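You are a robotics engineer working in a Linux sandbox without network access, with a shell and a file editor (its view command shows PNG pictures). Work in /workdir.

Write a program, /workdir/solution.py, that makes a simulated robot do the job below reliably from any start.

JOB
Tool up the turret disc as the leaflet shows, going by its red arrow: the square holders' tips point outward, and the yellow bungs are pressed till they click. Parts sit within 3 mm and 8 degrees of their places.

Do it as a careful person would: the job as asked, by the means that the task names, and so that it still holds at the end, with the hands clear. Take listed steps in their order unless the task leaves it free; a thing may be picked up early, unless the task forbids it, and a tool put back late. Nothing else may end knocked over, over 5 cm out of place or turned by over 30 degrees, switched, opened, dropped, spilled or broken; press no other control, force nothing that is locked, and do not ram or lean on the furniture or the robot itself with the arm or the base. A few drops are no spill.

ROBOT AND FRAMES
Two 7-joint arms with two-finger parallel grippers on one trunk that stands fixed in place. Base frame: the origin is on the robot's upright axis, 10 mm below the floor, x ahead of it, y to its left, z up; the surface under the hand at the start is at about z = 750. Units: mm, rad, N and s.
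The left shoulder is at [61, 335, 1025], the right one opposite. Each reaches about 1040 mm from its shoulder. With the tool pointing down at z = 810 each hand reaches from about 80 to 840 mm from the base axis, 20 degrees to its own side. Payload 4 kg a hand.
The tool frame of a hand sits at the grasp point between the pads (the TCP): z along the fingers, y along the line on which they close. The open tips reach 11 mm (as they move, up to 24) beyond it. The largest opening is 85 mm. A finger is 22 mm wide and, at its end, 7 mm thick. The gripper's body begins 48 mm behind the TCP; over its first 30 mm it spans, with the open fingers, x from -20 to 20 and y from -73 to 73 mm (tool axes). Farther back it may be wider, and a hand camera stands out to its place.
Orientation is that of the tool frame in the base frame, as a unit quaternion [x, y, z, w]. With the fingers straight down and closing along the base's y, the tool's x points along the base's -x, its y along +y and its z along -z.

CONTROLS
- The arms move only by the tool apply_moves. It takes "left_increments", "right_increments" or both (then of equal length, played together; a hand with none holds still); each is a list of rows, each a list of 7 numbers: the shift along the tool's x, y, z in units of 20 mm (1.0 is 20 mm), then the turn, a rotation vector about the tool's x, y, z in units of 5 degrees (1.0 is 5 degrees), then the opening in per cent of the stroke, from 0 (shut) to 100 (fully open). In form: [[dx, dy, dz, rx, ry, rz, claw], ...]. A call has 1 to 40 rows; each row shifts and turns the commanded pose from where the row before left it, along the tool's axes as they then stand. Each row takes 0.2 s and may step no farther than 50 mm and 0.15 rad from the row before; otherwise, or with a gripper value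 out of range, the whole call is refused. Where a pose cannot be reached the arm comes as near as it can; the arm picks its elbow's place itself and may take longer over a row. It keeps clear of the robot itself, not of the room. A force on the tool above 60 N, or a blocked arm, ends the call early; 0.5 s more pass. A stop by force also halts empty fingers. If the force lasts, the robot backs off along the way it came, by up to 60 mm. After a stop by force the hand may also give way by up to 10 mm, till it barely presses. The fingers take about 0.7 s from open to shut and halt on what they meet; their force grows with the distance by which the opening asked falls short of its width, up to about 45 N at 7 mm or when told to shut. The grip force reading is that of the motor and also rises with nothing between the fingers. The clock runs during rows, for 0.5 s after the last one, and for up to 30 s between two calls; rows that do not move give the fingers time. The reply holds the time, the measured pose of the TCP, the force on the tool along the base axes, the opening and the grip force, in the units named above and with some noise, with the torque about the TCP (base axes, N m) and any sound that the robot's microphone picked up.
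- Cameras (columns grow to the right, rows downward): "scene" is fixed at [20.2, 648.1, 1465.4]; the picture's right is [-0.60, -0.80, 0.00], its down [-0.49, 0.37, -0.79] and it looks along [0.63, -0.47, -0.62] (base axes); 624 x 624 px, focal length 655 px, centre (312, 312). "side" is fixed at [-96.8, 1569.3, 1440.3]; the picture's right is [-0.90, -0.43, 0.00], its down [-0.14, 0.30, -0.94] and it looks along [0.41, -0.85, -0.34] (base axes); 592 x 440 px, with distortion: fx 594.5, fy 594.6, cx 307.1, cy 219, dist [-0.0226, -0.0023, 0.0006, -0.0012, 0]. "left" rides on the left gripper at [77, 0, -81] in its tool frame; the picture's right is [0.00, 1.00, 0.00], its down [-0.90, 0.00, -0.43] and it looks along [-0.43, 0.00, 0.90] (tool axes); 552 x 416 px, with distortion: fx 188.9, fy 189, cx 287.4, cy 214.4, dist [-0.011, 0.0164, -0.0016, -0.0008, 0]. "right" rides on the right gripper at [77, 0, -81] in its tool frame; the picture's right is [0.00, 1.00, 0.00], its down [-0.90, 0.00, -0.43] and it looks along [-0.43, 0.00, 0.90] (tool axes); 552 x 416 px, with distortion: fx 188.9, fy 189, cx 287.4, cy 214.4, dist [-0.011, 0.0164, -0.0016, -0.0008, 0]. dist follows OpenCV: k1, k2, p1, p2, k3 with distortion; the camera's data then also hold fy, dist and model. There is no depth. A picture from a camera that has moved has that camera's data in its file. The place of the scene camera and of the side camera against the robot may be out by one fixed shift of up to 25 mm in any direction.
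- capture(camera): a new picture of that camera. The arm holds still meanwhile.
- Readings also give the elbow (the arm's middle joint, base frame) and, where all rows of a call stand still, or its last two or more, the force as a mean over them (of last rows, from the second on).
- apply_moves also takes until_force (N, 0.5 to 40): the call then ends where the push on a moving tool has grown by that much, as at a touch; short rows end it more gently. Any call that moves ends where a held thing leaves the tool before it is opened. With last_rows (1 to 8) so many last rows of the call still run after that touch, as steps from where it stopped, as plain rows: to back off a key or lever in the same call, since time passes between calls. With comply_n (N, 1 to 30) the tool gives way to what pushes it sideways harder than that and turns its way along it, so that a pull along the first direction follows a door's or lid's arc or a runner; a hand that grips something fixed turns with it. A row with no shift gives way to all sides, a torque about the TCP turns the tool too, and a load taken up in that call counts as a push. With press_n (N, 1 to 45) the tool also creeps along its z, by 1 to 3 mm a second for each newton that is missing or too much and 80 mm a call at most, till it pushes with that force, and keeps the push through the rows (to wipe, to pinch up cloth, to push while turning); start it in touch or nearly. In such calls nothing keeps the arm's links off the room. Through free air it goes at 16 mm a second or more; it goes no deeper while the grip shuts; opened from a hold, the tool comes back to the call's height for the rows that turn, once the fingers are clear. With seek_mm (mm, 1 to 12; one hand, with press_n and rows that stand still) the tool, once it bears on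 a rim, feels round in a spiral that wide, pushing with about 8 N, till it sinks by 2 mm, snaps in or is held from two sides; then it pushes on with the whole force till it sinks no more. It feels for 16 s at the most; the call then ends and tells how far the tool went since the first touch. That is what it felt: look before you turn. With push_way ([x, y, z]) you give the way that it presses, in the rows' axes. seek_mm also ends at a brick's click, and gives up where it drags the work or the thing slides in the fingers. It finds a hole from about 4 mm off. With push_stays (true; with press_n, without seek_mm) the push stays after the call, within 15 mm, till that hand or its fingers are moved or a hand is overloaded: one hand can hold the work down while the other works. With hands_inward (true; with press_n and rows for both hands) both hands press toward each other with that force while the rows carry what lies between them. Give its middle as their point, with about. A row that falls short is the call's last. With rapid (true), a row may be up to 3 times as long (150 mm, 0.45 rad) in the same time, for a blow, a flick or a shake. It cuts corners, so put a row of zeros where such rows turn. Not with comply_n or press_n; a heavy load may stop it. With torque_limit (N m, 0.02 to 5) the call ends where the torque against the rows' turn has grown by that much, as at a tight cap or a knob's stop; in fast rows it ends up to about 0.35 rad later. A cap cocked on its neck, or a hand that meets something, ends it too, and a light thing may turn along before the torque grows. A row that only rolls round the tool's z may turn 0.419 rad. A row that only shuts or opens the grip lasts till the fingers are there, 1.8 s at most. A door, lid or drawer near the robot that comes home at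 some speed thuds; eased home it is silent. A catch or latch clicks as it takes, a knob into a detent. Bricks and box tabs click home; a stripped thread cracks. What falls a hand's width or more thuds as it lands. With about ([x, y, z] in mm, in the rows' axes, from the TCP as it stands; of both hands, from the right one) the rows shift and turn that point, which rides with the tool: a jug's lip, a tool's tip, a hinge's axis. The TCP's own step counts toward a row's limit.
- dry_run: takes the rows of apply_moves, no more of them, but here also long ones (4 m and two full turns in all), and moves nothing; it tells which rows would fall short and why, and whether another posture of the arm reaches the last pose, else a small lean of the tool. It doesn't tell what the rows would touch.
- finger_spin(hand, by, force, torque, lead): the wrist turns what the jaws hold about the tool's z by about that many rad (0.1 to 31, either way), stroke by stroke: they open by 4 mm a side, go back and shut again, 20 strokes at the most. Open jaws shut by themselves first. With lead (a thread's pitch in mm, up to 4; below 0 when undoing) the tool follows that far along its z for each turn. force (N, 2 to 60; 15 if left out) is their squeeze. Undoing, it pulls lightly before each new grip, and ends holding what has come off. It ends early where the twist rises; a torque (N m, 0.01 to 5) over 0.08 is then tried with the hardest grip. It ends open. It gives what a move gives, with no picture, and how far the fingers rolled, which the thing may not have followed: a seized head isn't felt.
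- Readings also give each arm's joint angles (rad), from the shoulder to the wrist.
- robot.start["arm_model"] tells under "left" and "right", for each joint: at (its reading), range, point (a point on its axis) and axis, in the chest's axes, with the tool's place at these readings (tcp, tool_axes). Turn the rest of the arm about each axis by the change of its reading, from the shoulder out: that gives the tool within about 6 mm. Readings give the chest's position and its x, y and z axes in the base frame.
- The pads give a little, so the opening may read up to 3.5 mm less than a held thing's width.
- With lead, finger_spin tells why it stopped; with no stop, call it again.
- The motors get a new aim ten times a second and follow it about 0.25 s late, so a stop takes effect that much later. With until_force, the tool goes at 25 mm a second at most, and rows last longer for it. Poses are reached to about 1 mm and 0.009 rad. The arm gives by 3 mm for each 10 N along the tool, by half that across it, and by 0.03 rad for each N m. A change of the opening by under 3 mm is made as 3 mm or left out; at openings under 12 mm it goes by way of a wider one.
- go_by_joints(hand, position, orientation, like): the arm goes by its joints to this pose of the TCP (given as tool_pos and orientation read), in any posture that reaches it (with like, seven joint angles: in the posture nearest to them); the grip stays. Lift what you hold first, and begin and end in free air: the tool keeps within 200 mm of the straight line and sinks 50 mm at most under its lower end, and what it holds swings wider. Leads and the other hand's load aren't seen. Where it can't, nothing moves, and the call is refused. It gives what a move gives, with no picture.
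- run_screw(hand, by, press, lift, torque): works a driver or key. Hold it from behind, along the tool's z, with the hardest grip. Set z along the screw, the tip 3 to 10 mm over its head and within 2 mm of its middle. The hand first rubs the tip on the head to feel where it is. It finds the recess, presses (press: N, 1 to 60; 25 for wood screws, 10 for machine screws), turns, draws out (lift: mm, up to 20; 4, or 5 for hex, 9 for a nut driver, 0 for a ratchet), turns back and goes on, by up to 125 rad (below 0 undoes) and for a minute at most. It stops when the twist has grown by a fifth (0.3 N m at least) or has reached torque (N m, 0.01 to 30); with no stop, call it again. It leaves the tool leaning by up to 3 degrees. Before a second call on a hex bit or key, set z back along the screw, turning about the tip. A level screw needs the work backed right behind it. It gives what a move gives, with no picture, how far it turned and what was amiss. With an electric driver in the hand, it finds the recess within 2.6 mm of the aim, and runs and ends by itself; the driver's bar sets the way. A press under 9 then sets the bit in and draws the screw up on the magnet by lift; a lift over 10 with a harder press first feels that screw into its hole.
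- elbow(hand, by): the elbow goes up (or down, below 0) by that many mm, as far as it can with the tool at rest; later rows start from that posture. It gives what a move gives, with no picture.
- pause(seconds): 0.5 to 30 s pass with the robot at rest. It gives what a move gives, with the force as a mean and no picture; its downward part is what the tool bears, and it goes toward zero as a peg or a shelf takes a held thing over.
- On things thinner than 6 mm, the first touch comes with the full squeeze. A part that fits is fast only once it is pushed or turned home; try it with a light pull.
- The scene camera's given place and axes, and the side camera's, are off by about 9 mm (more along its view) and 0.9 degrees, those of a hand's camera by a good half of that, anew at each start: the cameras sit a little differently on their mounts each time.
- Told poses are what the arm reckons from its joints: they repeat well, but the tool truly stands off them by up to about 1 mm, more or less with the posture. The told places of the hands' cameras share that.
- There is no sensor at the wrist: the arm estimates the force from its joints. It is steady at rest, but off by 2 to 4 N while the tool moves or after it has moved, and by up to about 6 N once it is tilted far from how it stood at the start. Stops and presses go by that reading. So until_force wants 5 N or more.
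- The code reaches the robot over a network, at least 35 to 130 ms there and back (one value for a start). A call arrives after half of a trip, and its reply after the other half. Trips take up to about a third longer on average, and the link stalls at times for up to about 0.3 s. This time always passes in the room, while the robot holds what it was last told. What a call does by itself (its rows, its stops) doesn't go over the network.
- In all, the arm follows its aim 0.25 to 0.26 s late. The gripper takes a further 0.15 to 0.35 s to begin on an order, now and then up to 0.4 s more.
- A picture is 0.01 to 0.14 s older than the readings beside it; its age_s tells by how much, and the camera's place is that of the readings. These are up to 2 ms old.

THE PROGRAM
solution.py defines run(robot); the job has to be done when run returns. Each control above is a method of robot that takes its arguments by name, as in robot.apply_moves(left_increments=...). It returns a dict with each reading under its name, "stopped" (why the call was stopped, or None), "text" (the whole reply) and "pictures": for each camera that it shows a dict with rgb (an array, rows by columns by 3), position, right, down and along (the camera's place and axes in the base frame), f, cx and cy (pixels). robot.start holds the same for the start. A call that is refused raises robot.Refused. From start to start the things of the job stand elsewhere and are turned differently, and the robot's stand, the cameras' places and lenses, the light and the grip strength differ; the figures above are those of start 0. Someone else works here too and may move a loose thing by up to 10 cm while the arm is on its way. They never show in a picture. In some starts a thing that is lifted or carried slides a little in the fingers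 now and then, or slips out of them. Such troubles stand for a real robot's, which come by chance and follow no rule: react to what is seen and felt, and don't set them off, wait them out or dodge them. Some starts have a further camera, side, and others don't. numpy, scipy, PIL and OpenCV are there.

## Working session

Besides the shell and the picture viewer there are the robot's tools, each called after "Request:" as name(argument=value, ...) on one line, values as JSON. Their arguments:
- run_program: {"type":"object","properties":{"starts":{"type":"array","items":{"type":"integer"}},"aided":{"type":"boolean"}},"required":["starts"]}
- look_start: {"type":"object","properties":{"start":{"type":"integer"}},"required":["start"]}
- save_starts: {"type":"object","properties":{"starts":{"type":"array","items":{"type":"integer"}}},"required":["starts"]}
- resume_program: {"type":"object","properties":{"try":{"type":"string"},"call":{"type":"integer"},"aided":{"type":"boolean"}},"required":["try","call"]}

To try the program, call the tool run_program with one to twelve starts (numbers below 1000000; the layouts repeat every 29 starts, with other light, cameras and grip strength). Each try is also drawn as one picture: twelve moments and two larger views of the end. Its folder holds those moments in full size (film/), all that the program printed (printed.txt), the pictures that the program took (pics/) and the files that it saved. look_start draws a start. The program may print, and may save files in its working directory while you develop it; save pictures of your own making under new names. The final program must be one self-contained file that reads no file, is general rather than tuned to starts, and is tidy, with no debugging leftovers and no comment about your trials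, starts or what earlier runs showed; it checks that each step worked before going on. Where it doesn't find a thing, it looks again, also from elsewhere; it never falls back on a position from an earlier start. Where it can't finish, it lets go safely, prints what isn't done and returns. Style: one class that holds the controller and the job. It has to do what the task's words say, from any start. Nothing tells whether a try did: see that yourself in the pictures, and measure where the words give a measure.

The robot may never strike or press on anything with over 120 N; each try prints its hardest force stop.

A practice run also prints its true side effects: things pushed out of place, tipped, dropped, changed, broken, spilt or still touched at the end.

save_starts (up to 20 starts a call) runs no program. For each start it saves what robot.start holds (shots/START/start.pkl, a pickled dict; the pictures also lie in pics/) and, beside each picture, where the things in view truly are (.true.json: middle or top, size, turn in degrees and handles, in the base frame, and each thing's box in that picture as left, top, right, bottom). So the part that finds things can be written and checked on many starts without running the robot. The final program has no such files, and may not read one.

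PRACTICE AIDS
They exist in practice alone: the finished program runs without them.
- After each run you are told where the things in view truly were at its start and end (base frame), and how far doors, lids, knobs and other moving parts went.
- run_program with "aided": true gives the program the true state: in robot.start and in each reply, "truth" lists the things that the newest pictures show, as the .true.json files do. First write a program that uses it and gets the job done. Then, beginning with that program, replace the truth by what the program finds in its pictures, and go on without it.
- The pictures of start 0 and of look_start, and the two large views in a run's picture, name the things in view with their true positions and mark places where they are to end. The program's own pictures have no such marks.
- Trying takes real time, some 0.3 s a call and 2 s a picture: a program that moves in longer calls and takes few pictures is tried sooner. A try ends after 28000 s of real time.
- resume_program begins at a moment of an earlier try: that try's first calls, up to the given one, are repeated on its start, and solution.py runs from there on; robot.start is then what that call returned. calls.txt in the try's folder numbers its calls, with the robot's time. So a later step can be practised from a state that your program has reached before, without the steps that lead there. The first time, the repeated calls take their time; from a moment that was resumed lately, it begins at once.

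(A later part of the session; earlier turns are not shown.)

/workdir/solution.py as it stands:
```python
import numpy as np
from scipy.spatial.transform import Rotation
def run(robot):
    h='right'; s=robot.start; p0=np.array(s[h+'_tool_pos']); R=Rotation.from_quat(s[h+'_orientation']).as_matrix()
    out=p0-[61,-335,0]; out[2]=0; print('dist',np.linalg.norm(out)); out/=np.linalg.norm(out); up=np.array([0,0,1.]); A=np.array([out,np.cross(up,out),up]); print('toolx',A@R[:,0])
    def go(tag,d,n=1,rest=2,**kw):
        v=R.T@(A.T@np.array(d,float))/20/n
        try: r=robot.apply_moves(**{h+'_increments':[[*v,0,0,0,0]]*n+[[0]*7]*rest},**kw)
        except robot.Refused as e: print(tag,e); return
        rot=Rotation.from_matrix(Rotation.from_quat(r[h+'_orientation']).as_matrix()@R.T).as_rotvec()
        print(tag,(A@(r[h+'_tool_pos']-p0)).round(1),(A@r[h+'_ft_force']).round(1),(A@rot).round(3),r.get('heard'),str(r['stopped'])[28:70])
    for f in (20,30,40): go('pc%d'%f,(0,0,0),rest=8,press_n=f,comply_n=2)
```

View /workdir/tmp/a.png

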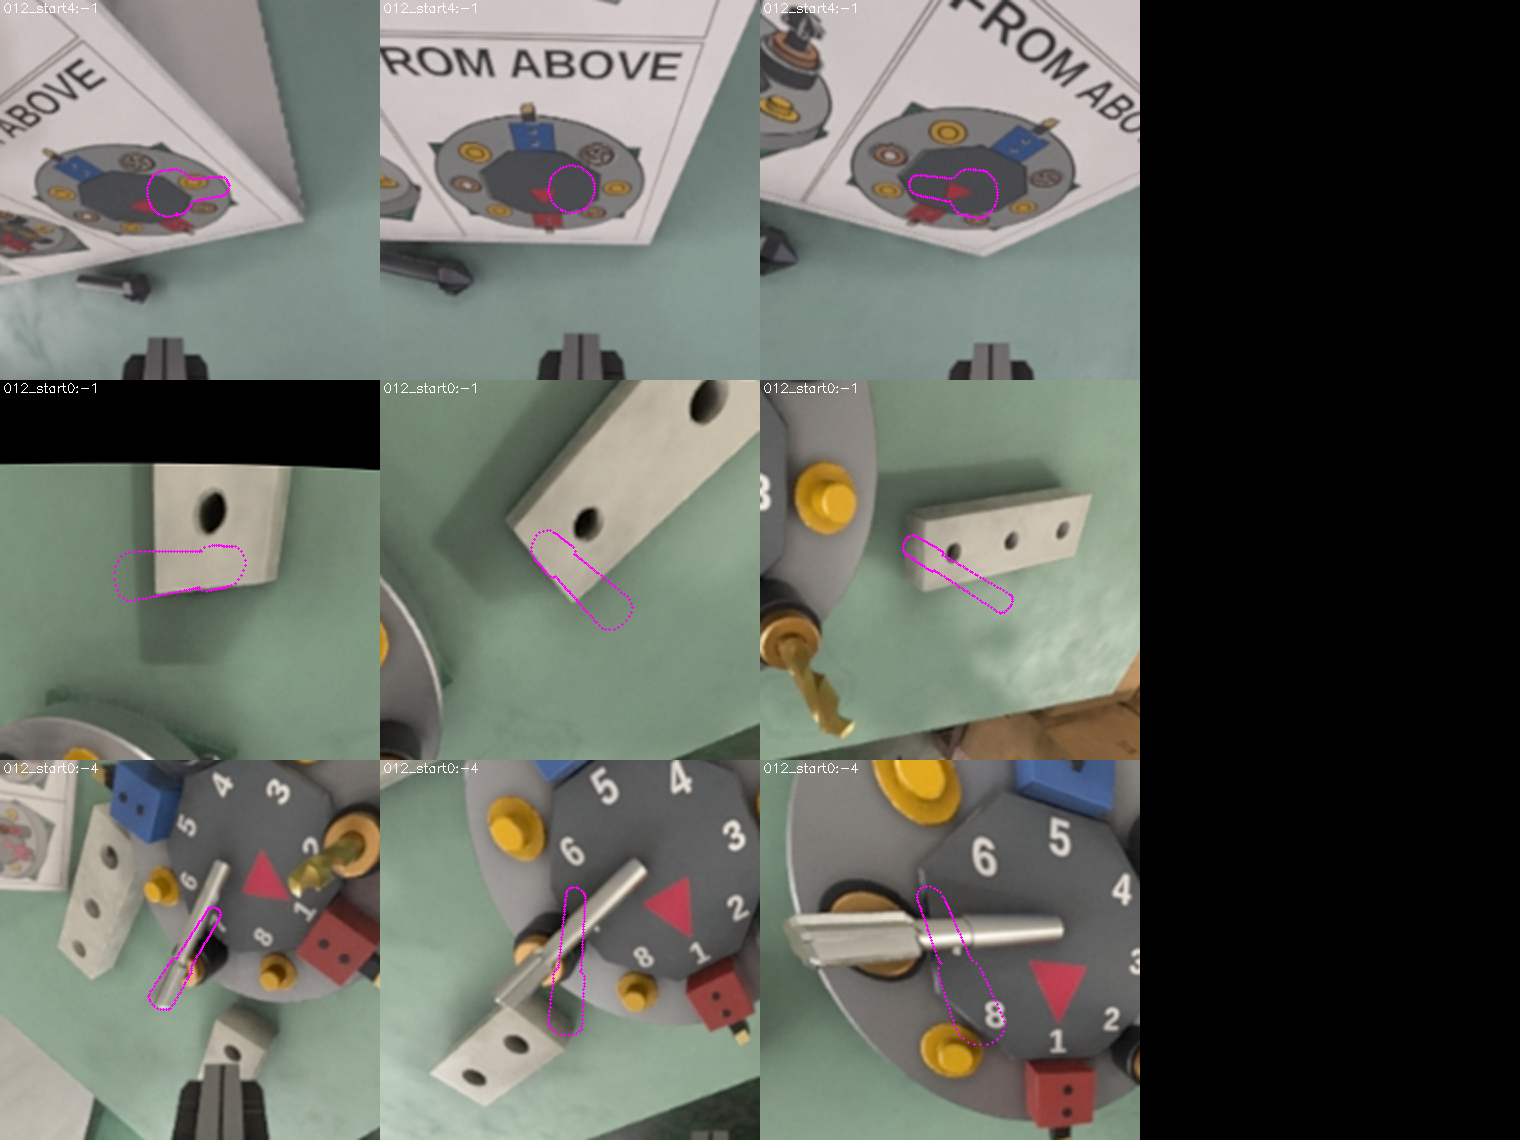

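```bash
cd /workdir && cat build.sh && wc -l src/* && cat src/00_head.py src/04_shapes.py src/06_grasps.py src/08_class.py
```

```text
#!/bin/sh
cd /workdir
if [ "$1" = final ]; then cat src/*.py | grep -v '#D$' > solution.py; else cat src/*.py tmp/logwrap.py $1 > solution.py; fi
python -c "import solution"
  125 src/00_head.py
  130 src/04_shapes.py
   42 src/06_grasps.py
   18 src/08_class.py
  128 src/10_arm.py
   71 src/20_pictures.py
  124 src/30_disc.py
  287 src/40_things.py
  138 src/50_room.py
   94 src/60_plan.py
  214 src/70_job.py
   10 src/90_run.py
 1381 total
"""Tools up the turret disc as its leaflet shows. Lengths are in mm, angles in rad, poses 4 x 4."""

from functools import cache
from itertools import combinations, product
from types import SimpleNamespace as Record

import cv2
import numpy as np
from scipy import ndimage
from scipy.optimize import least_squares
from scipy.spatial.transform import Rotation

UP = np.array([0.0, 0.0, 1.0])
HANDS = ("left", "right")

# The disc, in its own frame: origin in the middle of its top, x along the red arrow.
DISC_HEIGHT, DISC_RADIUS, STATION_RADIUS, HOLE_RADIUS = 66.0, 106.3, 80.0, 10.75
ARROW = np.array([[2.5, 16.0, 5.0], [2.5, -16.0, 5.0], [35.0, 0.0, 5.0]])

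# Strong colours as hue, spread of hue and least saturation, all against the grey of the fingers.
HUES = {"yellow": (1.25, 0.3, 0.3), "bronze": (0.75, 0.4, 0.17), "gold": (1.1, 0.4, 0.15),
        "red": (0.03, 0.35, 0.3), "blue": (-2.05, 0.6, 0.2)}
COLOURS = ("bench", "white", "steel", "black", "hole", *HUES)

SQUARES = ("blue holder", "red holder")
TOOLS = ("drill", "countersink", "reamer")
# For each block: what it takes, where its holes lie along it, and how high their bottoms are.
BLOCKS = {"drill block": (TOOLS, (-55, 0, 55), 5),
          "short block": ((*SQUARES, "round holder"), (-35, 35), 8),
          "long block": ((*SQUARES, "round holder"), (-70, 0, 70), 8)}

# The leaflet's panels in their order: which part goes to which station. Station 1 is at the arrow's tip.
PANELS = ([("bung", 3), ("bung", 6), ("bung", 8)],
          [("blue holder", 5), ("red holder", 1)],
          [("round holder", 2), ("round holder", 4), ("round holder", 7)],
          [("sleeve", 2), ("sleeve", 4), ("sleeve", 7)],
          [("drill", 2), ("countersink", 4), ("reamer", 7)])
STEPS = [step for panel in PANELS for step in panel]
# For each part: what takes it, and how high that thing's mouth and the seated part's foot are over the disc.
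SEATS = {"bung": ("station", 0, -10), "sleeve": ("round holder", 30, 6),
         **dict.fromkeys((*SQUARES, "round holder"), ("station", 0, -30)),
         **dict.fromkeys(TOOLS, ("sleeve", 40, 4))}

CELL = 5.0
LONG_CLIMB = (10, 6, 10, 4, 6, 3, 4, 2, 1, 1)
STROKE = 85.0
PAD = 11.0
WRIST_REACH = 715.0
# The palm and what is mounted on a hand, as boxes in the tool's frame.
MOUNTED = (((-20, 20), (-32, 32), (-46, -45)), ((45, 108), (-22, 22), (-120, -66)),
           ((45, 88), (-46, 46), (-185, -142)), ((-63, -45), (-25, 25), (-132, -80)))
# Gaps between the hand and the things around it, and what a plan is charged for keeping no wider one.
MARGINS, MARGIN_COSTS = (2, 4, 8, 14), np.array([np.inf, 1.0, 0.4, 0.1, 0.0])


def unit(v):
    return v / np.maximum(np.linalg.norm(v, axis=-1, keepdims=True), 1e-9)


def dot(a, b):
    return np.sum(a * b, axis=-1)


def pose(shift=(0, 0, 0), turn=(0, 0, 0)):
    """Poses from shifts and rotation vectors, which may be stacked."""
    shift, turn = np.broadcast_arrays(np.asarray(shift, float), np.asarray(turn, float))
    out = np.zeros(shift.shape[:-1] + (4, 4))
    turns = Rotation.from_rotvec(np.array(turn).reshape(-1, 3)).as_matrix()
    out[..., :3, :3] = turns.reshape(shift.shape + (3,))
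    out[..., :3, 3] = shift
    out[..., 3, 3] = 1
    return out


def inverse(frames):
    return np.linalg.inv(frames)


def carry(frames, points):
    """Points of a frame (or of each of a stack of frames) in the frame's parent."""
    return points @ np.swapaxes(frames[..., :3, :3], -1, -2) + frames[..., None, :3, 3]


def raised(frames, by):
    return pose(np.multiply.outer(by, UP)) @ frames


def distance(one, other):
    return np.linalg.norm((one - other)[..., :3, 3], axis=-1)


def turn_of(frame):
    return Rotation.from_matrix(frame[:3, :3]).as_rotvec()


def bearing(angles):
    angles = np.asarray(angles, float)
    return np.stack([np.cos(angles), np.sin(angles), np.zeros_like(angles)], axis=-1)


def circle(count):
    return np.arange(count) * 2 * np.pi / count


def ramp(values, start, end):
    return np.clip((values - start) / (end - start), 0, 1)


def lattice(*axes):
    return np.stack(np.meshgrid(*axes, indexing="ij"), axis=-1).reshape(-1, len(axes))


def tip_reach(opening):
    """How far the finger tips reach beyond the grasp point."""
    return np.sqrt(57.15 ** 2 - (opening / 2 - 5.4) ** 2) - 33.0


def finger_links(opening, tip):
    """The links of one finger as chains of cross sections (z, inner y, outer y, half width in x)."""
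    inner = opening / 2
    return [[(tip, inner, inner + 7, 11), (tip - 7, inner, inner + 12, 11), (tip - 38, inner, inner + 15, 11)],
            [(tip - 38, inner + 1, inner + 18, 13), (tip - 47, inner + 1, inner + 31, 19),
             (-78, 5, 60 + 0.15 * opening, 19)]]


def solid(colour, lower, upper):
    """A convex piece between two rings of corners that run anticlockwise."""
    rings = np.array([lower, upper], float)
    along = np.roll(rings, -1, axis=1) - rings
    cap = unit(np.cross(along[0, 0], along[0, 1]))
    normals = np.vstack([unit(np.cross(along[0], rings[1] - rings[0])), -cap, cap])
    return Record(colour=COLOURS.index(colour), rings=rings, normals=normals,
                  offsets=dot(normals, np.vstack([rings[0], rings[:, 0]])))


def turned(colour, low, high, radius, top=None, sides=24):
    ring = bearing(circle(sides))
    return solid(colour, radius * ring + low * UP, (top or radius) * ring + high * UP)


def box(colour, low, high, length, width, middle=0.0):
    ring = np.array([[1, 1, 0], [-1, 1, 0], [-1, -1, 0], [1, -1, 0]]) * [length / 2, width / 2, 0] + [middle, 0, 0]
    return solid(colour, ring + low * UP, ring + high * UP)


def shape(*pieces, rests=()):
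    """A thing's shape, with points along its edges and over its skin. The first piece is its main one.

    rests are the turns about x and y at which it can lie on a level surface, besides upright."""
    corners = np.concatenate([piece.rings.reshape(-1, 3) for piece in pieces])
    size = np.linalg.norm(np.ptp(corners, axis=0))
    edges, skin = [], []
    for number, piece in enumerate(pieces):
        (lower, upper), count = piece.rings, len(piece.rings[0])
        for k in range(count):
            after = (k + 1) % count
            for start, end, faces in ((lower[k], lower[after], (k, count)), (upper[k], upper[after], (k, count + 1)),
                                      (lower[after], upper[after], (k, after))):
                length = np.linalg.norm(end - start)
                steps = int(length / max(2.5, size / 40)) + 1
                edges += [[*(start + (end - start) * (step + 0.5) / steps), *unit(end - start),
                           *piece.normals[list(faces)].ravel(), length / steps, number] for step in range(steps)]
            middles = piece.rings.mean(axis=1)
            for a, b, c, d in ((lower[k], lower[after], upper[k], upper[after]),
                               (lower[k], lower[after], middles[0], middles[0]),
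                               (upper[k], upper[after], middles[1], middles[1])):
                across = np.linspace(0, 1, int(np.linalg.norm(b - a) / 3) + 2)[:, None]
                onward = np.linspace(0, 1, int(np.linalg.norm(c - a) / 3) + 2)[:, None, None]
                skin.append(((a + across * (b - a)) * (1 - onward) + (c + across * (d - c)) * onward).reshape(-1, 3))
    skin = np.concatenate(skin)
    skin = skin[np.unique((skin // 2.5).astype(int), axis=0, return_index=True)[1]]
    core = pieces[0].rings.mean(axis=(0, 1))
    resting = pose(turn=[(x, y, 0) for x, y in ((0, 0), *rests)]) @ pose(-core)
    return Record(pieces=pieces, corners=corners, size=size, edges=np.array(edges), skin=skin, core=core,
                  height=corners[:, 2].max(), round=len(pieces[0].rings[0]) > 4, probes=np.zeros((288, 48, 7), "f"),
                  rests=raised(resting, -carry(resting, corners)[..., 2].min(axis=1)))


def entries(pieces, eye, points):
    """For each piece, where the rays from the eye enter it, as shares of the way to the points."""
    shares = []
    for piece in pieces:
        rates = (points - eye) @ piece.normals.T
        ways = (piece.offsets - piece.normals @ eye) / np.where(np.abs(rates) < 1e-9, 1e-9, rates)
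        enter = np.where(rates <= -1e-9, ways, 0).max(axis=-1)
        shares.append(np.where(enter < np.where(rates > -1e-9, ways, np.inf).min(axis=-1), enter, np.inf))
    return np.array(shares)


def outline(form, eye):
    """The edges at which a shape's colour ends as seen from the eye, all in the shape's frame."""
    edges = form.edges
    sights = eye - edges[:, :3]
    edges = edges[(dot(edges[:, 6:9], sights) > 0) != (dot(edges[:, 9:12], sights) > 0)]
    points, tangents = edges[:, :3], edges[:, 3:6]
    outward = np.cross(tangents, unit(eye - points))
    lengths = edges[:, 12] * np.linalg.norm(outward, axis=1)
    outward = unit(outward) * np.sign(dot(outward, edges[:, 6:9] + edges[:, 9:12]))[:, None]
    colours = np.array([piece.colour for piece in form.pieces])
    inside, outside = (entries(form.pieces, eye, points + gap * outward) for gap in (-0.3, 0.8))
    own = edges[:, 13].astype(int)
    beyond = np.where(np.isfinite(outside.min(axis=0)), colours[outside.argmin(axis=0)], -1)
    keep = (inside.argmin(axis=0) == own) & np.isfinite(inside.min(axis=0)) & (beyond != colours[own])
    return Record(points=points[keep], tangents=tangents[keep], outward=outward[keep], lengths=lengths[keep],
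                  colours=colours[own][keep], own=own[keep])


def probes(form, eyes):
    """For each eye, points spread along the outline: their places, outward directions and colours."""
    sights = unit(eyes - form.core)
    slots = (np.round(np.arctan2(sights[:, 1], sights[:, 0]) * 12 / np.pi).astype(int) % 24 * 12
             + np.minimum(np.arccos(sights[:, 2]) * 12 / np.pi, 11).astype(int))
    for slot in set(slots[form.probes[slots, 0, 6] == 0]):
        around, down = slot // 12 * np.pi / 12, (slot % 12 + 0.5) * np.pi / 12
        seen = outline(form, form.core + (250 + form.size) * (np.sin(down) * bearing(around) + np.cos(down) * UP))
        shares = np.cumsum(seen.lengths * np.where(seen.colours == COLOURS.index("steel"), 0.4, 1))
        picks = np.searchsorted(shares, (np.arange(48) + 0.5) / 48 * shares[-1])
        form.probes[slot] = np.column_stack([seen.points, seen.outward, seen.colours])[picks]
    return form.probes[slots]


def square_holder(colour):
    return shape(box(colour, 30, 56, 36, 36), turned("steel", 0, 30, 9.75), box("black", 39, 51, 22, 11, 29),
                 box("gold", 51, 53.5, 10, 9, 36), rests=[(np.pi, 0), (LEVEL, 0), (-LEVEL, 0), (0, -LEVEL)])


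def block(height, length, width):
    return shape(box("white", 0, height, length, width), rests=[(LEVEL, 0), (0, LEVEL)])


LEVEL = np.pi / 2
SLAB = box("white", 0, 1, 4, 420, -2).rings[0]
SHAPES = {
    "bung": shape(turned("yellow", 10, 13, 15), turned("yellow", 0, 10, 9.75), turned("yellow", 13, 27, 7.8),
                  rests=[(0, 1.09), (0, 2.04), (0, np.pi)]),
    "blue holder": square_holder("blue"),
    "red holder": square_holder("red"),
    "round holder": shape(turned("black", 30, 60, 17.6), turned("steel", 0, 30, 9.75),
                          turned("hole", 60, 60.05, 10.2), rests=[(0, LEVEL), (0, np.pi)]),
    "sleeve": shape(turned("bronze", 0, 24, 9.7), turned("bronze", 24, 34, 13.3), turned("hole", 34, 34.05, 6),
                    turned("hole", -0.05, 0, 6), rests=[(0, 1.42), (0, np.pi)]),
    "drill": shape(turned("gold", 0, 96, 5.75), turned("gold", 96, 100, 5.75, 0.5), rests=[(0, LEVEL)]),
    "countersink": shape(turned("black", 55, 63, 10.9), turned("black", 0, 55, 5.75),
                         turned("black", 63, 74, 10.9, 0.5), rests=[(0, 1.47)]),
    "reamer": shape(turned("steel", 76, 110, 7.6), turned("steel", 0, 76, 5.75), rests=[(0, 1.55), (0, np.pi)]),
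    "drill block": block(30, 159, 50),
    "short block": block(38, 132, 60),
    "long block": block(38, 202, 60),
    "station": shape(turned("hole", -0.05, 0, HOLE_RADIUS)),
    "leaflet": shape(solid("white", SLAB, SLAB + [-139, 0, 262]), box("white", 0, 2, 190, 420, -97)),
    "disc": shape(turned("steel", -DISC_HEIGHT, 0, DISC_RADIUS + 0.5), turned("steel", 0, 5, 65),
                  box("black", -DISC_HEIGHT, 12 - DISC_HEIGHT, 180, 180)),
}




@cache
def hand_skin(opening, width=12.0):
    """Points over a hand that is to shut from this opening to this width, and the least margin of each."""
    links = finger_links(opening, tip_reach(width))
    sections = np.concatenate([np.linspace(one, other, int((one[0] - other[0]) / 8) + 2)
                               for link in links for one, other in zip(link, link[1:])])
    fingers = [lattice((-half, 0, half), np.outer((-1, 1), (inner, (inner + outer) / 2, outer)).ravel(), [z])
               for z, inner, outer, half in sections]
    body = [48 * bearing(circle(18)) + z * UP for z in range(-76, -320, -20)]
    body += [lattice(*(np.linspace(low, high, int((high - low) / 17) + 2) for low, high in spans)) for spans in MOUNTED]
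    points = np.concatenate(fingers + body)
    return points, np.digitize(-points[:, 2], (20, 44))


@cache
def grasps(kind):
    """The ways to hold a part between the pads: tool poses in its frame, widths, and costs for weak holds."""
    form, rows = SHAPES[kind], []
    for piece, spin in product(form.pieces if form.round else form.pieces[:1], circle(1 if form.round else 4)):
        (low, high), (radius, upper) = piece.rings[:, 0, 2], piece.rings[:, 0, 0]
        if high - low < 7 or radius != upper:
            continue
        tip = tip_reach(2 * radius)
        face = lattice([0] if form.round else np.arange(-radius, radius) + 0.5, [0], np.arange(low, high) + 0.5)
        skin = carry(pose(turn=-spin * UP), form.skin[::2])
        proud = np.abs(skin[:, 1]) > radius + 0.7
        for pitch in circle(24):
            corner = PAD * (abs(np.cos(pitch)) + abs(np.sin(pitch)))
            sides = np.maximum(corner - radius + np.array([2, 4.5]), 0) if form.round else np.array([8, corner + 7.5])
            anchors = lattice(np.unique([0, *sides, *-sides]), [0], np.linspace(low - 8, high + 8, 27))
            tools = pose(anchors, (0, np.pi + pitch, 0)) @ pose((PAD - tip) * UP)
            touch, near = carry(inverse(tools), face), carry(inverse(tools), skin)
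            touch = ramp(np.maximum(np.abs(touch[..., 0]) - PAD, np.abs(touch[..., 2] - tip + 17) - 17), 0.5, -0.5)
            lengths = touch.sum(axis=1) ** (1 if form.round else 0.5)
            pinched = proud & (np.abs(near[..., 0]) < PAD + 1.5) & (near[..., 2] < tip + 1.5)
            good = (lengths > 5.5) & ~(pinched | (near[..., 2] < -40)).any(axis=1)
            costs = 8 / np.clip(lengths, 1, 24) + np.abs(anchors[:, 0]) / 40
            rows += [(pose(turn=spin * UP) @ tool, 2 * radius, cost) for tool, cost in zip(tools[good], costs[good])]
    tools, widths, costs = map(np.array, zip(*rows))
    return Record(tools=tools, widths=widths, costs=costs, opening=np.ptp(form.corners[:, 1]) + 11)


class TurretJob:
    """The arms' controller, the eyes and the job."""

    def __init__(self, robot):
        self.robot = robot
        self.state = dict(robot.start)
        self.aim = {hand: self.tool(hand) for hand in HANDS}
        self.opening = {hand: STROKE for hand in HANDS}
        self.mount = {hand: np.eye(4) for hand in HANDS}
        self.arm = {hand: self.measure_arm(hand) for hand in HANDS}
        self.green = {hand: np.array([-0.16, -0.16, 4.86]) for hand in HANDS}
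        self.parked = self.held = self.disc = self.relief = None
        self.chart = self.grid = self.top = self.bare = None
        self.discs, self.seated = {}, {}
        self.fixed, self.loose, self.doubts = [], [], []
        self.stale = True
```

```bash
cd /workdir && cat src/10_arm.py src/20_pictures.py src/30_disc.py
```

```text
    # ------------------------------------------------------------------ arms

    def measure_arm(self, hand):
        model = self.robot.start["arm_model"][hand]
        joints = np.array(model["point"]) @ np.array(self.state["chest axes"]) + self.state["chest position"]
        return Record(shoulder=np.append(joints[0, :2], joints[1, 2]),
                      upper=np.linalg.norm(joints[3] - joints[1]), fore=np.linalg.norm(joints[5] - joints[3]),
                      hand=np.linalg.norm(np.array(model["tcp"]) - model["point"][5]))

    def tool(self, hand):
        turn = Rotation.from_quat(self.state[hand + "_orientation"]).as_rotvec()
        return pose(self.state[hand + "_tool_pos"], turn)

    def width(self, hand):
        return self.state[hand + "_gripper_width"]

    def posture(self, hand, tools):
        """How the arm stands at these tool poses with its elbow up."""
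        arm, fingers = self.arm[hand], tools[..., :3, 2]
        wrist = tools[..., :3, 3] - arm.hand * fingers
        reach = np.linalg.norm(wrist - arm.shoulder, axis=-1)
        line = unit(wrist - arm.shoulder)
        level = unit(np.cross(UP, line))
        along = (arm.upper ** 2 - arm.fore ** 2 + reach ** 2) / (2 * reach)
        out = np.sqrt(np.maximum(arm.upper ** 2 - along ** 2, 0))
        elbow = arm.shoulder + along[..., None] * line + out[..., None] * np.cross(line, level)
        forearm = unit(wrist - elbow)
        hinge = unit(np.cross(fingers, forearm))
        closing = tools[..., :3, 1]
        return Record(reach=reach, elbow=elbow, wrist=wrist, hinge=hinge,
                      lift=np.arcsin(line[..., 2]) + np.arctan2(out, along),
                      bend=np.arccos(np.clip(dot(forearm, fingers), -1, 1)),
                      roll=np.arccos(np.clip(-dot(hinge, level), -1, 1)),
                      twist=np.arctan2(dot(np.cross(hinge, closing), fingers), dot(hinge, closing)))

    def reachable(self, hand, tools):
        now = self.posture(hand, tools)
        return ((now.reach < WRIST_REACH) & (now.reach > 220) & (now.bend > 0.25) & (now.bend < 1.92)
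                & (now.roll < 1.65) & (np.abs(now.twist) < 2.65) & (now.lift < 1.42))

    def hold(self, hand, position, fingers, twist, reach=WRIST_REACH - 3):
        """The tool pose with this twist of the last joint, leaning outward as far as the reach asks."""
        arm, fingers = self.arm[hand], unit(np.asarray(fingers, float))
        line = position - arm.shoulder
        far = np.linalg.norm(line)
        least = min((far ** 2 + arm.hand ** 2 - reach ** 2) / (2 * far * arm.hand), 0.97)
        if fingers @ line / far < least:
            across = unit(fingers - line * (fingers @ line) / far ** 2)
            fingers = least * line / far + np.sqrt(1 - least ** 2) * across
        tool = pose(position)
        tool[:3, 2] = fingers
        hinge = self.posture(hand, tool).hinge
        tool[:3, 1] = np.cos(twist) * hinge + np.sin(twist) * np.cross(fingers, hinge)
        tool[:3, 0] = np.cross(tool[:3, 1], fingers)
        return tool

    def note(self, reply):
        self.state.update(reply)
        return reply

    def drive(self, hand, tools, opening=None, rest=2, **options):
        """Plays one row for each pose, then rows at rest. Returns the last reply."""
        if opening is not None:
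            self.opening[hand] = float(np.clip(opening, 0, STROKE))
        if options:
            self.aim[hand] = self.tool(hand)
        claw = 100 * self.opening[hand] / STROKE
        tools = list(tools)
        tools += [tools[-1] if tools else self.aim[hand]] * rest
        while tools:
            batch, tools, rows = tools[:40], tools[40:], []
            for tool in batch:
                step = inverse(self.aim[hand]) @ tool
                row = [*step[:3, 3] / 20, *np.degrees(turn_of(step)) / 5, claw]
                rows.append([round(float(value), 6) for value in row])
                self.aim[hand] = tool
            reply = self.note(self.robot.apply_moves(**{hand + "_increments": rows}, **options))
            miss = inverse(self.aim[hand]) @ self.tool(hand)
            astray = np.linalg.norm(miss[:3, 3]) > 1.7 or np.linalg.norm(turn_of(miss)) > 0.014
            if reply["stopped"] or options or "now the measured one" in reply["text"] or (astray and not tools):
                self.aim[hand] = self.tool(hand)
            if reply["stopped"]:
                break
        return reply

    def line(self, start, goal, step):
        """Poses on the straight way from start to goal."""
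        shift, turn = goal[:3, 3] - start[:3, 3], turn_of(inverse(start) @ goal)
        count = int(max(np.linalg.norm(shift) / step, np.linalg.norm(turn) / 0.1)) + 1
        shares = np.arange(1, count + 1)[:, None] / count
        return list(pose(shares * shift) @ start @ pose(turn=shares * turn))

    def slide(self, hand, goal, step=15.0, **options):
        return self.drive(hand, self.line(self.aim[hand], goal, step), **options)

    def route(self, hand, goal, height, step):
        """Poses up to the height, across with the turn of the hand, and down to the goal."""
        start = self.aim[hand]
        ends = np.array([start, goal])
        twists, fingers = self.posture(hand, ends).twist, ends[:, :3, 2]
        over = ends[:, :3, 3].copy()
        over[:, 2] = np.maximum(over[:, 2], height)
        corners = [(start[:3, 3], 0.0), (over[0], 0.0), (over[1], 1.0), (goal[:3, 3], 1.0)]
        tools = [start]
        for (here, turned), (there, to_turn) in zip(corners, corners[1:]):
            swing = (to_turn - turned) * np.hypot(twists[1] - twists[0], np.linalg.norm(fingers[1] - fingers[0]))
            count = int(np.ceil(max(np.linalg.norm(there - here) / step, swing / 0.09)))
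            for done in np.arange(1, count + 1) / max(count, 1):
                share = turned + (to_turn - turned) * done
                tool = self.hold(hand, here + (there - here) * done, fingers[0] + (fingers[1] - fingers[0]) * share,
                                 twists[0] + (twists[1] - twists[0]) * share, WRIST_REACH + 6)
                tools += self.line(tools[-1], tool, 48.0)
        return tools[1:] + self.line(tools[-1], goal, step)

    def raise_elbow(self, hand):
        """Brings a sunken elbow up again, and a shoulder that has swung through back round."""
        tool, joints = self.tool(hand), self.state[hand + "_joint angles"]
        sag = self.posture(hand, tool).elbow[2] - self.state[hand + "_elbow"][2]
        if abs(joints[2]) > 1.9 and tool[2, 3] > self.arm[hand].shoulder[2] - 110:
            out = self.outward(hand, tool[:3, 3])
            swing = np.arctan2(out[1], out[0]) * (-1 if hand == "left" else 1)
            self.note(self.robot.go_by_joints(hand=hand, position=self.state[hand + "_tool_pos"],
                                              orientation=self.state[hand + "_orientation"],
                                              like=[float(swing), 0.5, 0.0, 1.5, 0.0, 1.0, joints[6]]))
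            self.aim[hand] = self.tool(hand)
        elif sag > 25:
            self.note(self.robot.elbow(hand=hand, by=float(sag - 8)))

    # -------------------------------------------------------------- pictures

    def view_of(self, camera, picture):
        """A picture freed of distortion, with the camera's pose and a mask of what the fingers leave open."""
        height, width = picture["rgb"].shape[:2]
        lens = np.array([[picture["f"], 0, picture["cx"]], [0, picture.get("fy", picture["f"]), picture["cy"]],
                         [0, 0, 1]], float)
        xs, ys = cv2.initUndistortRectifyMap(lens, np.array(picture.get("dist", np.zeros(5)), float), None, lens,
                                             (width, height), cv2.CV_32FC1)
        told = pose(picture["position"])
        told[:3, :3] = Rotation.from_matrix(np.array([picture[k] for k in ("right", "down", "along")]).T).as_matrix()
        view = Record(camera=camera, lens=lens, told=told, eye=told @ self.mount.get(camera, np.eye(4)),
                      rgb=cv2.remap(np.float32(picture["rgb"]), xs, ys, cv2.INTER_CUBIC).clip(0, 255),
                      open=np.uint8((xs > 1) & (ys > 1) & (xs < width - 2) & (ys < height - 2)))
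        if camera in HANDS:
            view.tool = self.tool(camera)
            links = finger_links(self.width(camera), tip_reach(self.width(camera)))
            pieces = [pair for link in links for pair in zip(link, link[1:])] + [[(-52, 0, 32, 20), (-78, 0, 42, 30)]]
            for piece in pieces:
                for side in (1, -1):
                    corners = [(x, side * y, z) for z, inner, outer, half in piece
                               for y in (inner - 0.7, outer) for x in (half, -half)]
                    pixels = self.project(view, carry(view.tool, np.array(corners)))
                    cv2.fillConvexPoly(view.open, cv2.convexHull(np.int32(pixels.round())), 0)
        return view

    def look(self, camera):
        return self.view_of(camera, self.robot.capture(camera=camera)["pictures"][camera])

    @staticmethod
    def project(view, points, eye=None):
        eye = view.eye if eye is None else eye
        seen = (points - eye[:3, 3]) @ (view.lens @ eye[:3, :3].T).T
        return np.where(seen[..., 2:] > 5, seen[..., :2] / np.maximum(seen[..., 2:], 5), -1e4)

    @staticmethod
    def sample(image, pixels):
        """The image's values at these pixels, blended; zero outside it."""
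        flat = np.float32(pixels).reshape(-1, 2)
        padded = np.zeros((len(flat) // 1024 + 1, 1024, 2), np.float32)
        padded.reshape(-1, 2)[:len(flat)] = flat
        values = cv2.remap(image, padded, None, cv2.INTER_LINEAR)
        return values.reshape((-1,) + image.shape[2:])[:len(flat)].reshape(pixels.shape[:-1] + image.shape[2:])

    @staticmethod
    def on_plane(view, pixels, height):
        rays = np.append(pixels, np.ones(np.shape(pixels)[:-1] + (1,)), axis=-1) @ inverse(view.lens).T
        rays = rays @ view.eye[:3, :3].T
        return view.eye[:3, 3] + rays * (height - view.eye[2, 3]) / np.minimum(rays[..., 2:], -1e-3)

    def trace(self, view, points, normals, span, rate):
        """Seeks edges across a model's outline. rate turns the colours along each normal into edge strength.

        Returns which points found an edge, and the edges' pixels and normals."""
        pixels = self.project(view, points)
        along = unit(self.project(view, points + 0.1 * np.cross(normals[0], normals[1])) - pixels)
        across = along[:, ::-1] * [1, -1]
        across *= np.sign(dot(across, self.project(view, points + 0.1 * normals[0]) - pixels))[:, None]
        steps = np.arange(-span - 2, span + 2.01, 0.5)
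        lines = pixels[:, None] + steps[:, None] * across[:, None]
        strength = rate(lines)[:, 3:-3]
        clear = self.sample(view.open, lines)[:, 3:-3] > 0
        clear = ndimage.minimum_filter1d(clear, 5, axis=1)
        steps = steps[3:-3]
        best = np.argmax((strength * clear * np.exp(-0.5 * (steps / (span + 0.5)) ** 2))[:, 1:-1], axis=1) + 1
        before, peak, after = (strength[np.arange(len(best)), best + k] for k in (-1, 0, 1))
        found = (peak > 1) & (peak >= before) & (peak >= after) & clear[np.arange(len(best)), best]
        found &= clear[:, len(steps) // 2]
        offset = steps[best] + 0.25 * (after - before) / np.maximum(2 * peak - before - after, 1e-6)
        return found, (pixels + offset[:, None] * across)[found], across[found]

    # -------------------------------------------------------------- the disc

    @property
    def bench(self):
        return self.disc[2, 3] - DISC_HEIGHT

    def spot_disc(self, view, heights):
        """The best guess at the disc in one picture: a red arrow inside a ring of eight dark holes."""
        red = (view.rgb[..., 0] > 1.6 * view.rgb[..., 1:].max(axis=2) + 8) & (view.open > 0)
        count, _, stats, middles = cv2.connectedComponentsWithStats(np.uint8(red))
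        light = np.log(cv2.GaussianBlur(view.rgb.mean(axis=2), (0, 0), 1) + 8)
        ring = STATION_RADIUS * bearing(circle(16))[:, None] + 7 * bearing(circle(5))
        best = (0.0, None)
        for blob in range(1, count):
            if stats[blob, cv2.CC_STAT_AREA] < 15:
                continue
            spots = np.array([self.on_plane(view, middles[blob], height + ARROW[0, 2]) for height in heights])
            discs = pose(spots[:, None], np.outer(circle(120), UP)).reshape(-1, 4, 4) @ pose(-ARROW.mean(axis=0))
            pixels = self.project(view, carry(discs, ring.reshape(-1, 3))).reshape(-1, 16, 5, 2)
            shade, seen = self.sample(light, pixels).mean(axis=2), self.sample(view.open, pixels).all(axis=2)
            between = np.minimum(shade[:, 1::2], np.roll(shade[:, 1::2], 1, axis=1))
            seen = seen[:, ::2] & seen[:, 1::2] & np.roll(seen[:, 1::2], 1, axis=1)
            scores = (np.tanh(between - shade[:, ::2]) * seen).mean(axis=1)
            if scores.max() > best[0]:
                best = (scores.max(), discs[scores.argmax()])
        return best

    def disc_edges(self, view, disc, span, stations):
        """The edges of the open holes, of the rim and of the arrow that a picture shows."""
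        rim, around = bearing(circle(64)), bearing(circle(20))
        centres = STATION_RADIUS * bearing(circle(8))[[number - 1 for number in stations]]
        sides = np.roll(ARROW, -1, axis=0) - ARROW
        shares = np.linspace(0.15, 0.85, 10)[:, None, None]
        outlines = [((centres[:, None] + HOLE_RADIUS * around).reshape(-1, 3), np.tile(around, (len(centres), 1)),
                     [0.05, 0.05, 0.05]),
                    (DISC_RADIUS * rim, rim, [-0.2, 0.4, -0.2]),
                    ((ARROW + shares * sides).reshape(-1, 3), np.tile(unit(np.cross(sides, UP)), (10, 1)),
                     [-0.1, 0.1, 0.0])]
        edges = []
        for points, normals, tint in outlines:
            def rate(lines, tint=tint):
                return ndimage.gaussian_filter1d(self.sample(view.rgb, lines) @ tint, 1.2, axis=1, order=1) * 2
            found, pixels, across = self.trace(view, carry(disc, points), (normals @ disc[:3, :3].T, UP), span, rate)
            edges.append((points[found], pixels, across))
        return [np.concatenate(column) for column in zip(*edges)]

    def fit_disc(self, views, disc, free, spans, stations=range(1, 9)):
        """Fits the disc, and the mount of the camera that took the views, to the pictures' edges.

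        free holds the likely errors of the disc (x, y, z, turn) and of the mount (shift, turn).
        Returns the disc, the mount, the number of edges and their middle miss in pixels."""
        mount = inverse(views[0].told) @ views[0].eye
        free, change = np.maximum(free, 1e-6), np.zeros(10)

        def changed(change):
            step = change * free
            return pose(step[:3]) @ disc @ pose(turn=step[3] * UP), mount @ pose(step[4:7], step[7:])

        def misses(change):
            placed, mounted = changed(change)
            return np.concatenate([dot(self.project(view, carry(placed, points), view.told @ mounted) - pixels, across)
                                   for view, (points, pixels, across) in zip(views, edges)] + [change * 0.3])

        for span in spans:
            placed, mounted = changed(change)
            edges = [self.disc_edges(Record(**{**vars(view), "eye": view.told @ mounted}), placed, span, stations)
                     for view in views]
            fit = least_squares(misses, change, loss="soft_l1", f_scale=0.15 * span, max_nfev=12)
            change = fit.x
        left = np.abs(fit.fun[:-10])
        return *changed(change), len(left), np.median(left) if len(left) else np.inf

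    def outward(self, hand, point):
        return unit((point - self.arm[hand].shoulder) * [1, 1, 0])

    def vantage(self, hand, target, distance, lean=(0.0, 0.0), twist=0.0):
        """A tool pose whose camera sees the target clear of the fingers. lean is outward and to the left."""
        out = self.outward(hand, target)
        fingers = lean[0] * out + lean[1] * np.cross(UP, out) - UP
        seen_at = np.array([77 - 0.21 * distance, 0, 0.98 * distance - 81])
        tool = pose(target + distance * UP / 2)
        for _ in range(8):
            tool = self.hold(hand, tool[:3, 3], fingers, twist)
            tool[:3, 3] += 0.7 * (target - carry(tool, seen_at[None])[0])
        return self.hold(hand, tool[:3, 3], fingers, twist)

    def find_disc(self):
        """Takes the disc from the first pictures, or from where a hand's camera is led along the bench."""
        heights = np.arange(785.0, 835.0, 6.0)
        guesses = [self.spot_disc(self.view_of(camera, picture), heights)
                   for camera, picture in self.robot.start["pictures"].items()]
        places = [disc[:3, 3] for score, disc in sorted(guesses, key=lambda guess: -guess[0]) if score > 0.3]
        places += [620 * bearing(angle) + heights.mean() * UP for angle in (0, -0.45, -0.9, 0.45, 0.9)]
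        for place in places:
            hand = min(HANDS, key=lambda hand: np.linalg.norm(place - self.arm[hand].shoulder))
            self.travel(hand, self.vantage(hand, place, 310.0, (0.25, 0)), opening=0)
            view = self.look(hand)
            score, disc = self.spot_disc(view, heights)
            if score > 0.45:
                self.disc = self.fit_disc([view], disc, [20, 20, 20, 0.1] + [0] * 6, (6, 4, 2))[0]
                return hand
        raise RuntimeError("the turret disc was not found")

    def calibrate(self, hand):
        """Finds how the hand's camera sits on its mount, from views of the disc on all sides."""
        views = []
        left = np.cross(UP, self.outward(hand, self.disc[:3, 3]))
        for lean, twist, aside in (((0.0, 0.0), -2.0, 0), ((0.0, 0.4), -1.0, 0), ((0.2, 0.0), 0.0, -130),
                                   ((-0.25, 0.0), 0.0, 0), ((0.2, 0.0), 0.0, 130), ((0.0, -0.4), 1.0, 0),
                                   ((0.0, 0.0), 2.0, 0)):
            goal = self.vantage(hand, self.disc[:3, 3] + aside * left, 200.0, lean, twist)
            if self.reachable(hand, goal):
                self.travel(hand, goal, opening=0)
                views.append(self.look(hand))
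        if len(views) < 4:
            return False
        errors = [10, 10, 10, 0.05] + [4] * 3 + [0.01] * 3
        disc, mount, count, miss = self.fit_disc(views, self.disc, errors, (8, 6, 4, 3, 2, 2))
        self.say("cal", hand=hand, n=len(views), disc=disc, mount=mount, count=count, miss=miss)  #D
        if count < 400 or miss > 0.8:
            return False
        self.mount[hand], self.discs[hand] = mount, disc
        return True
```

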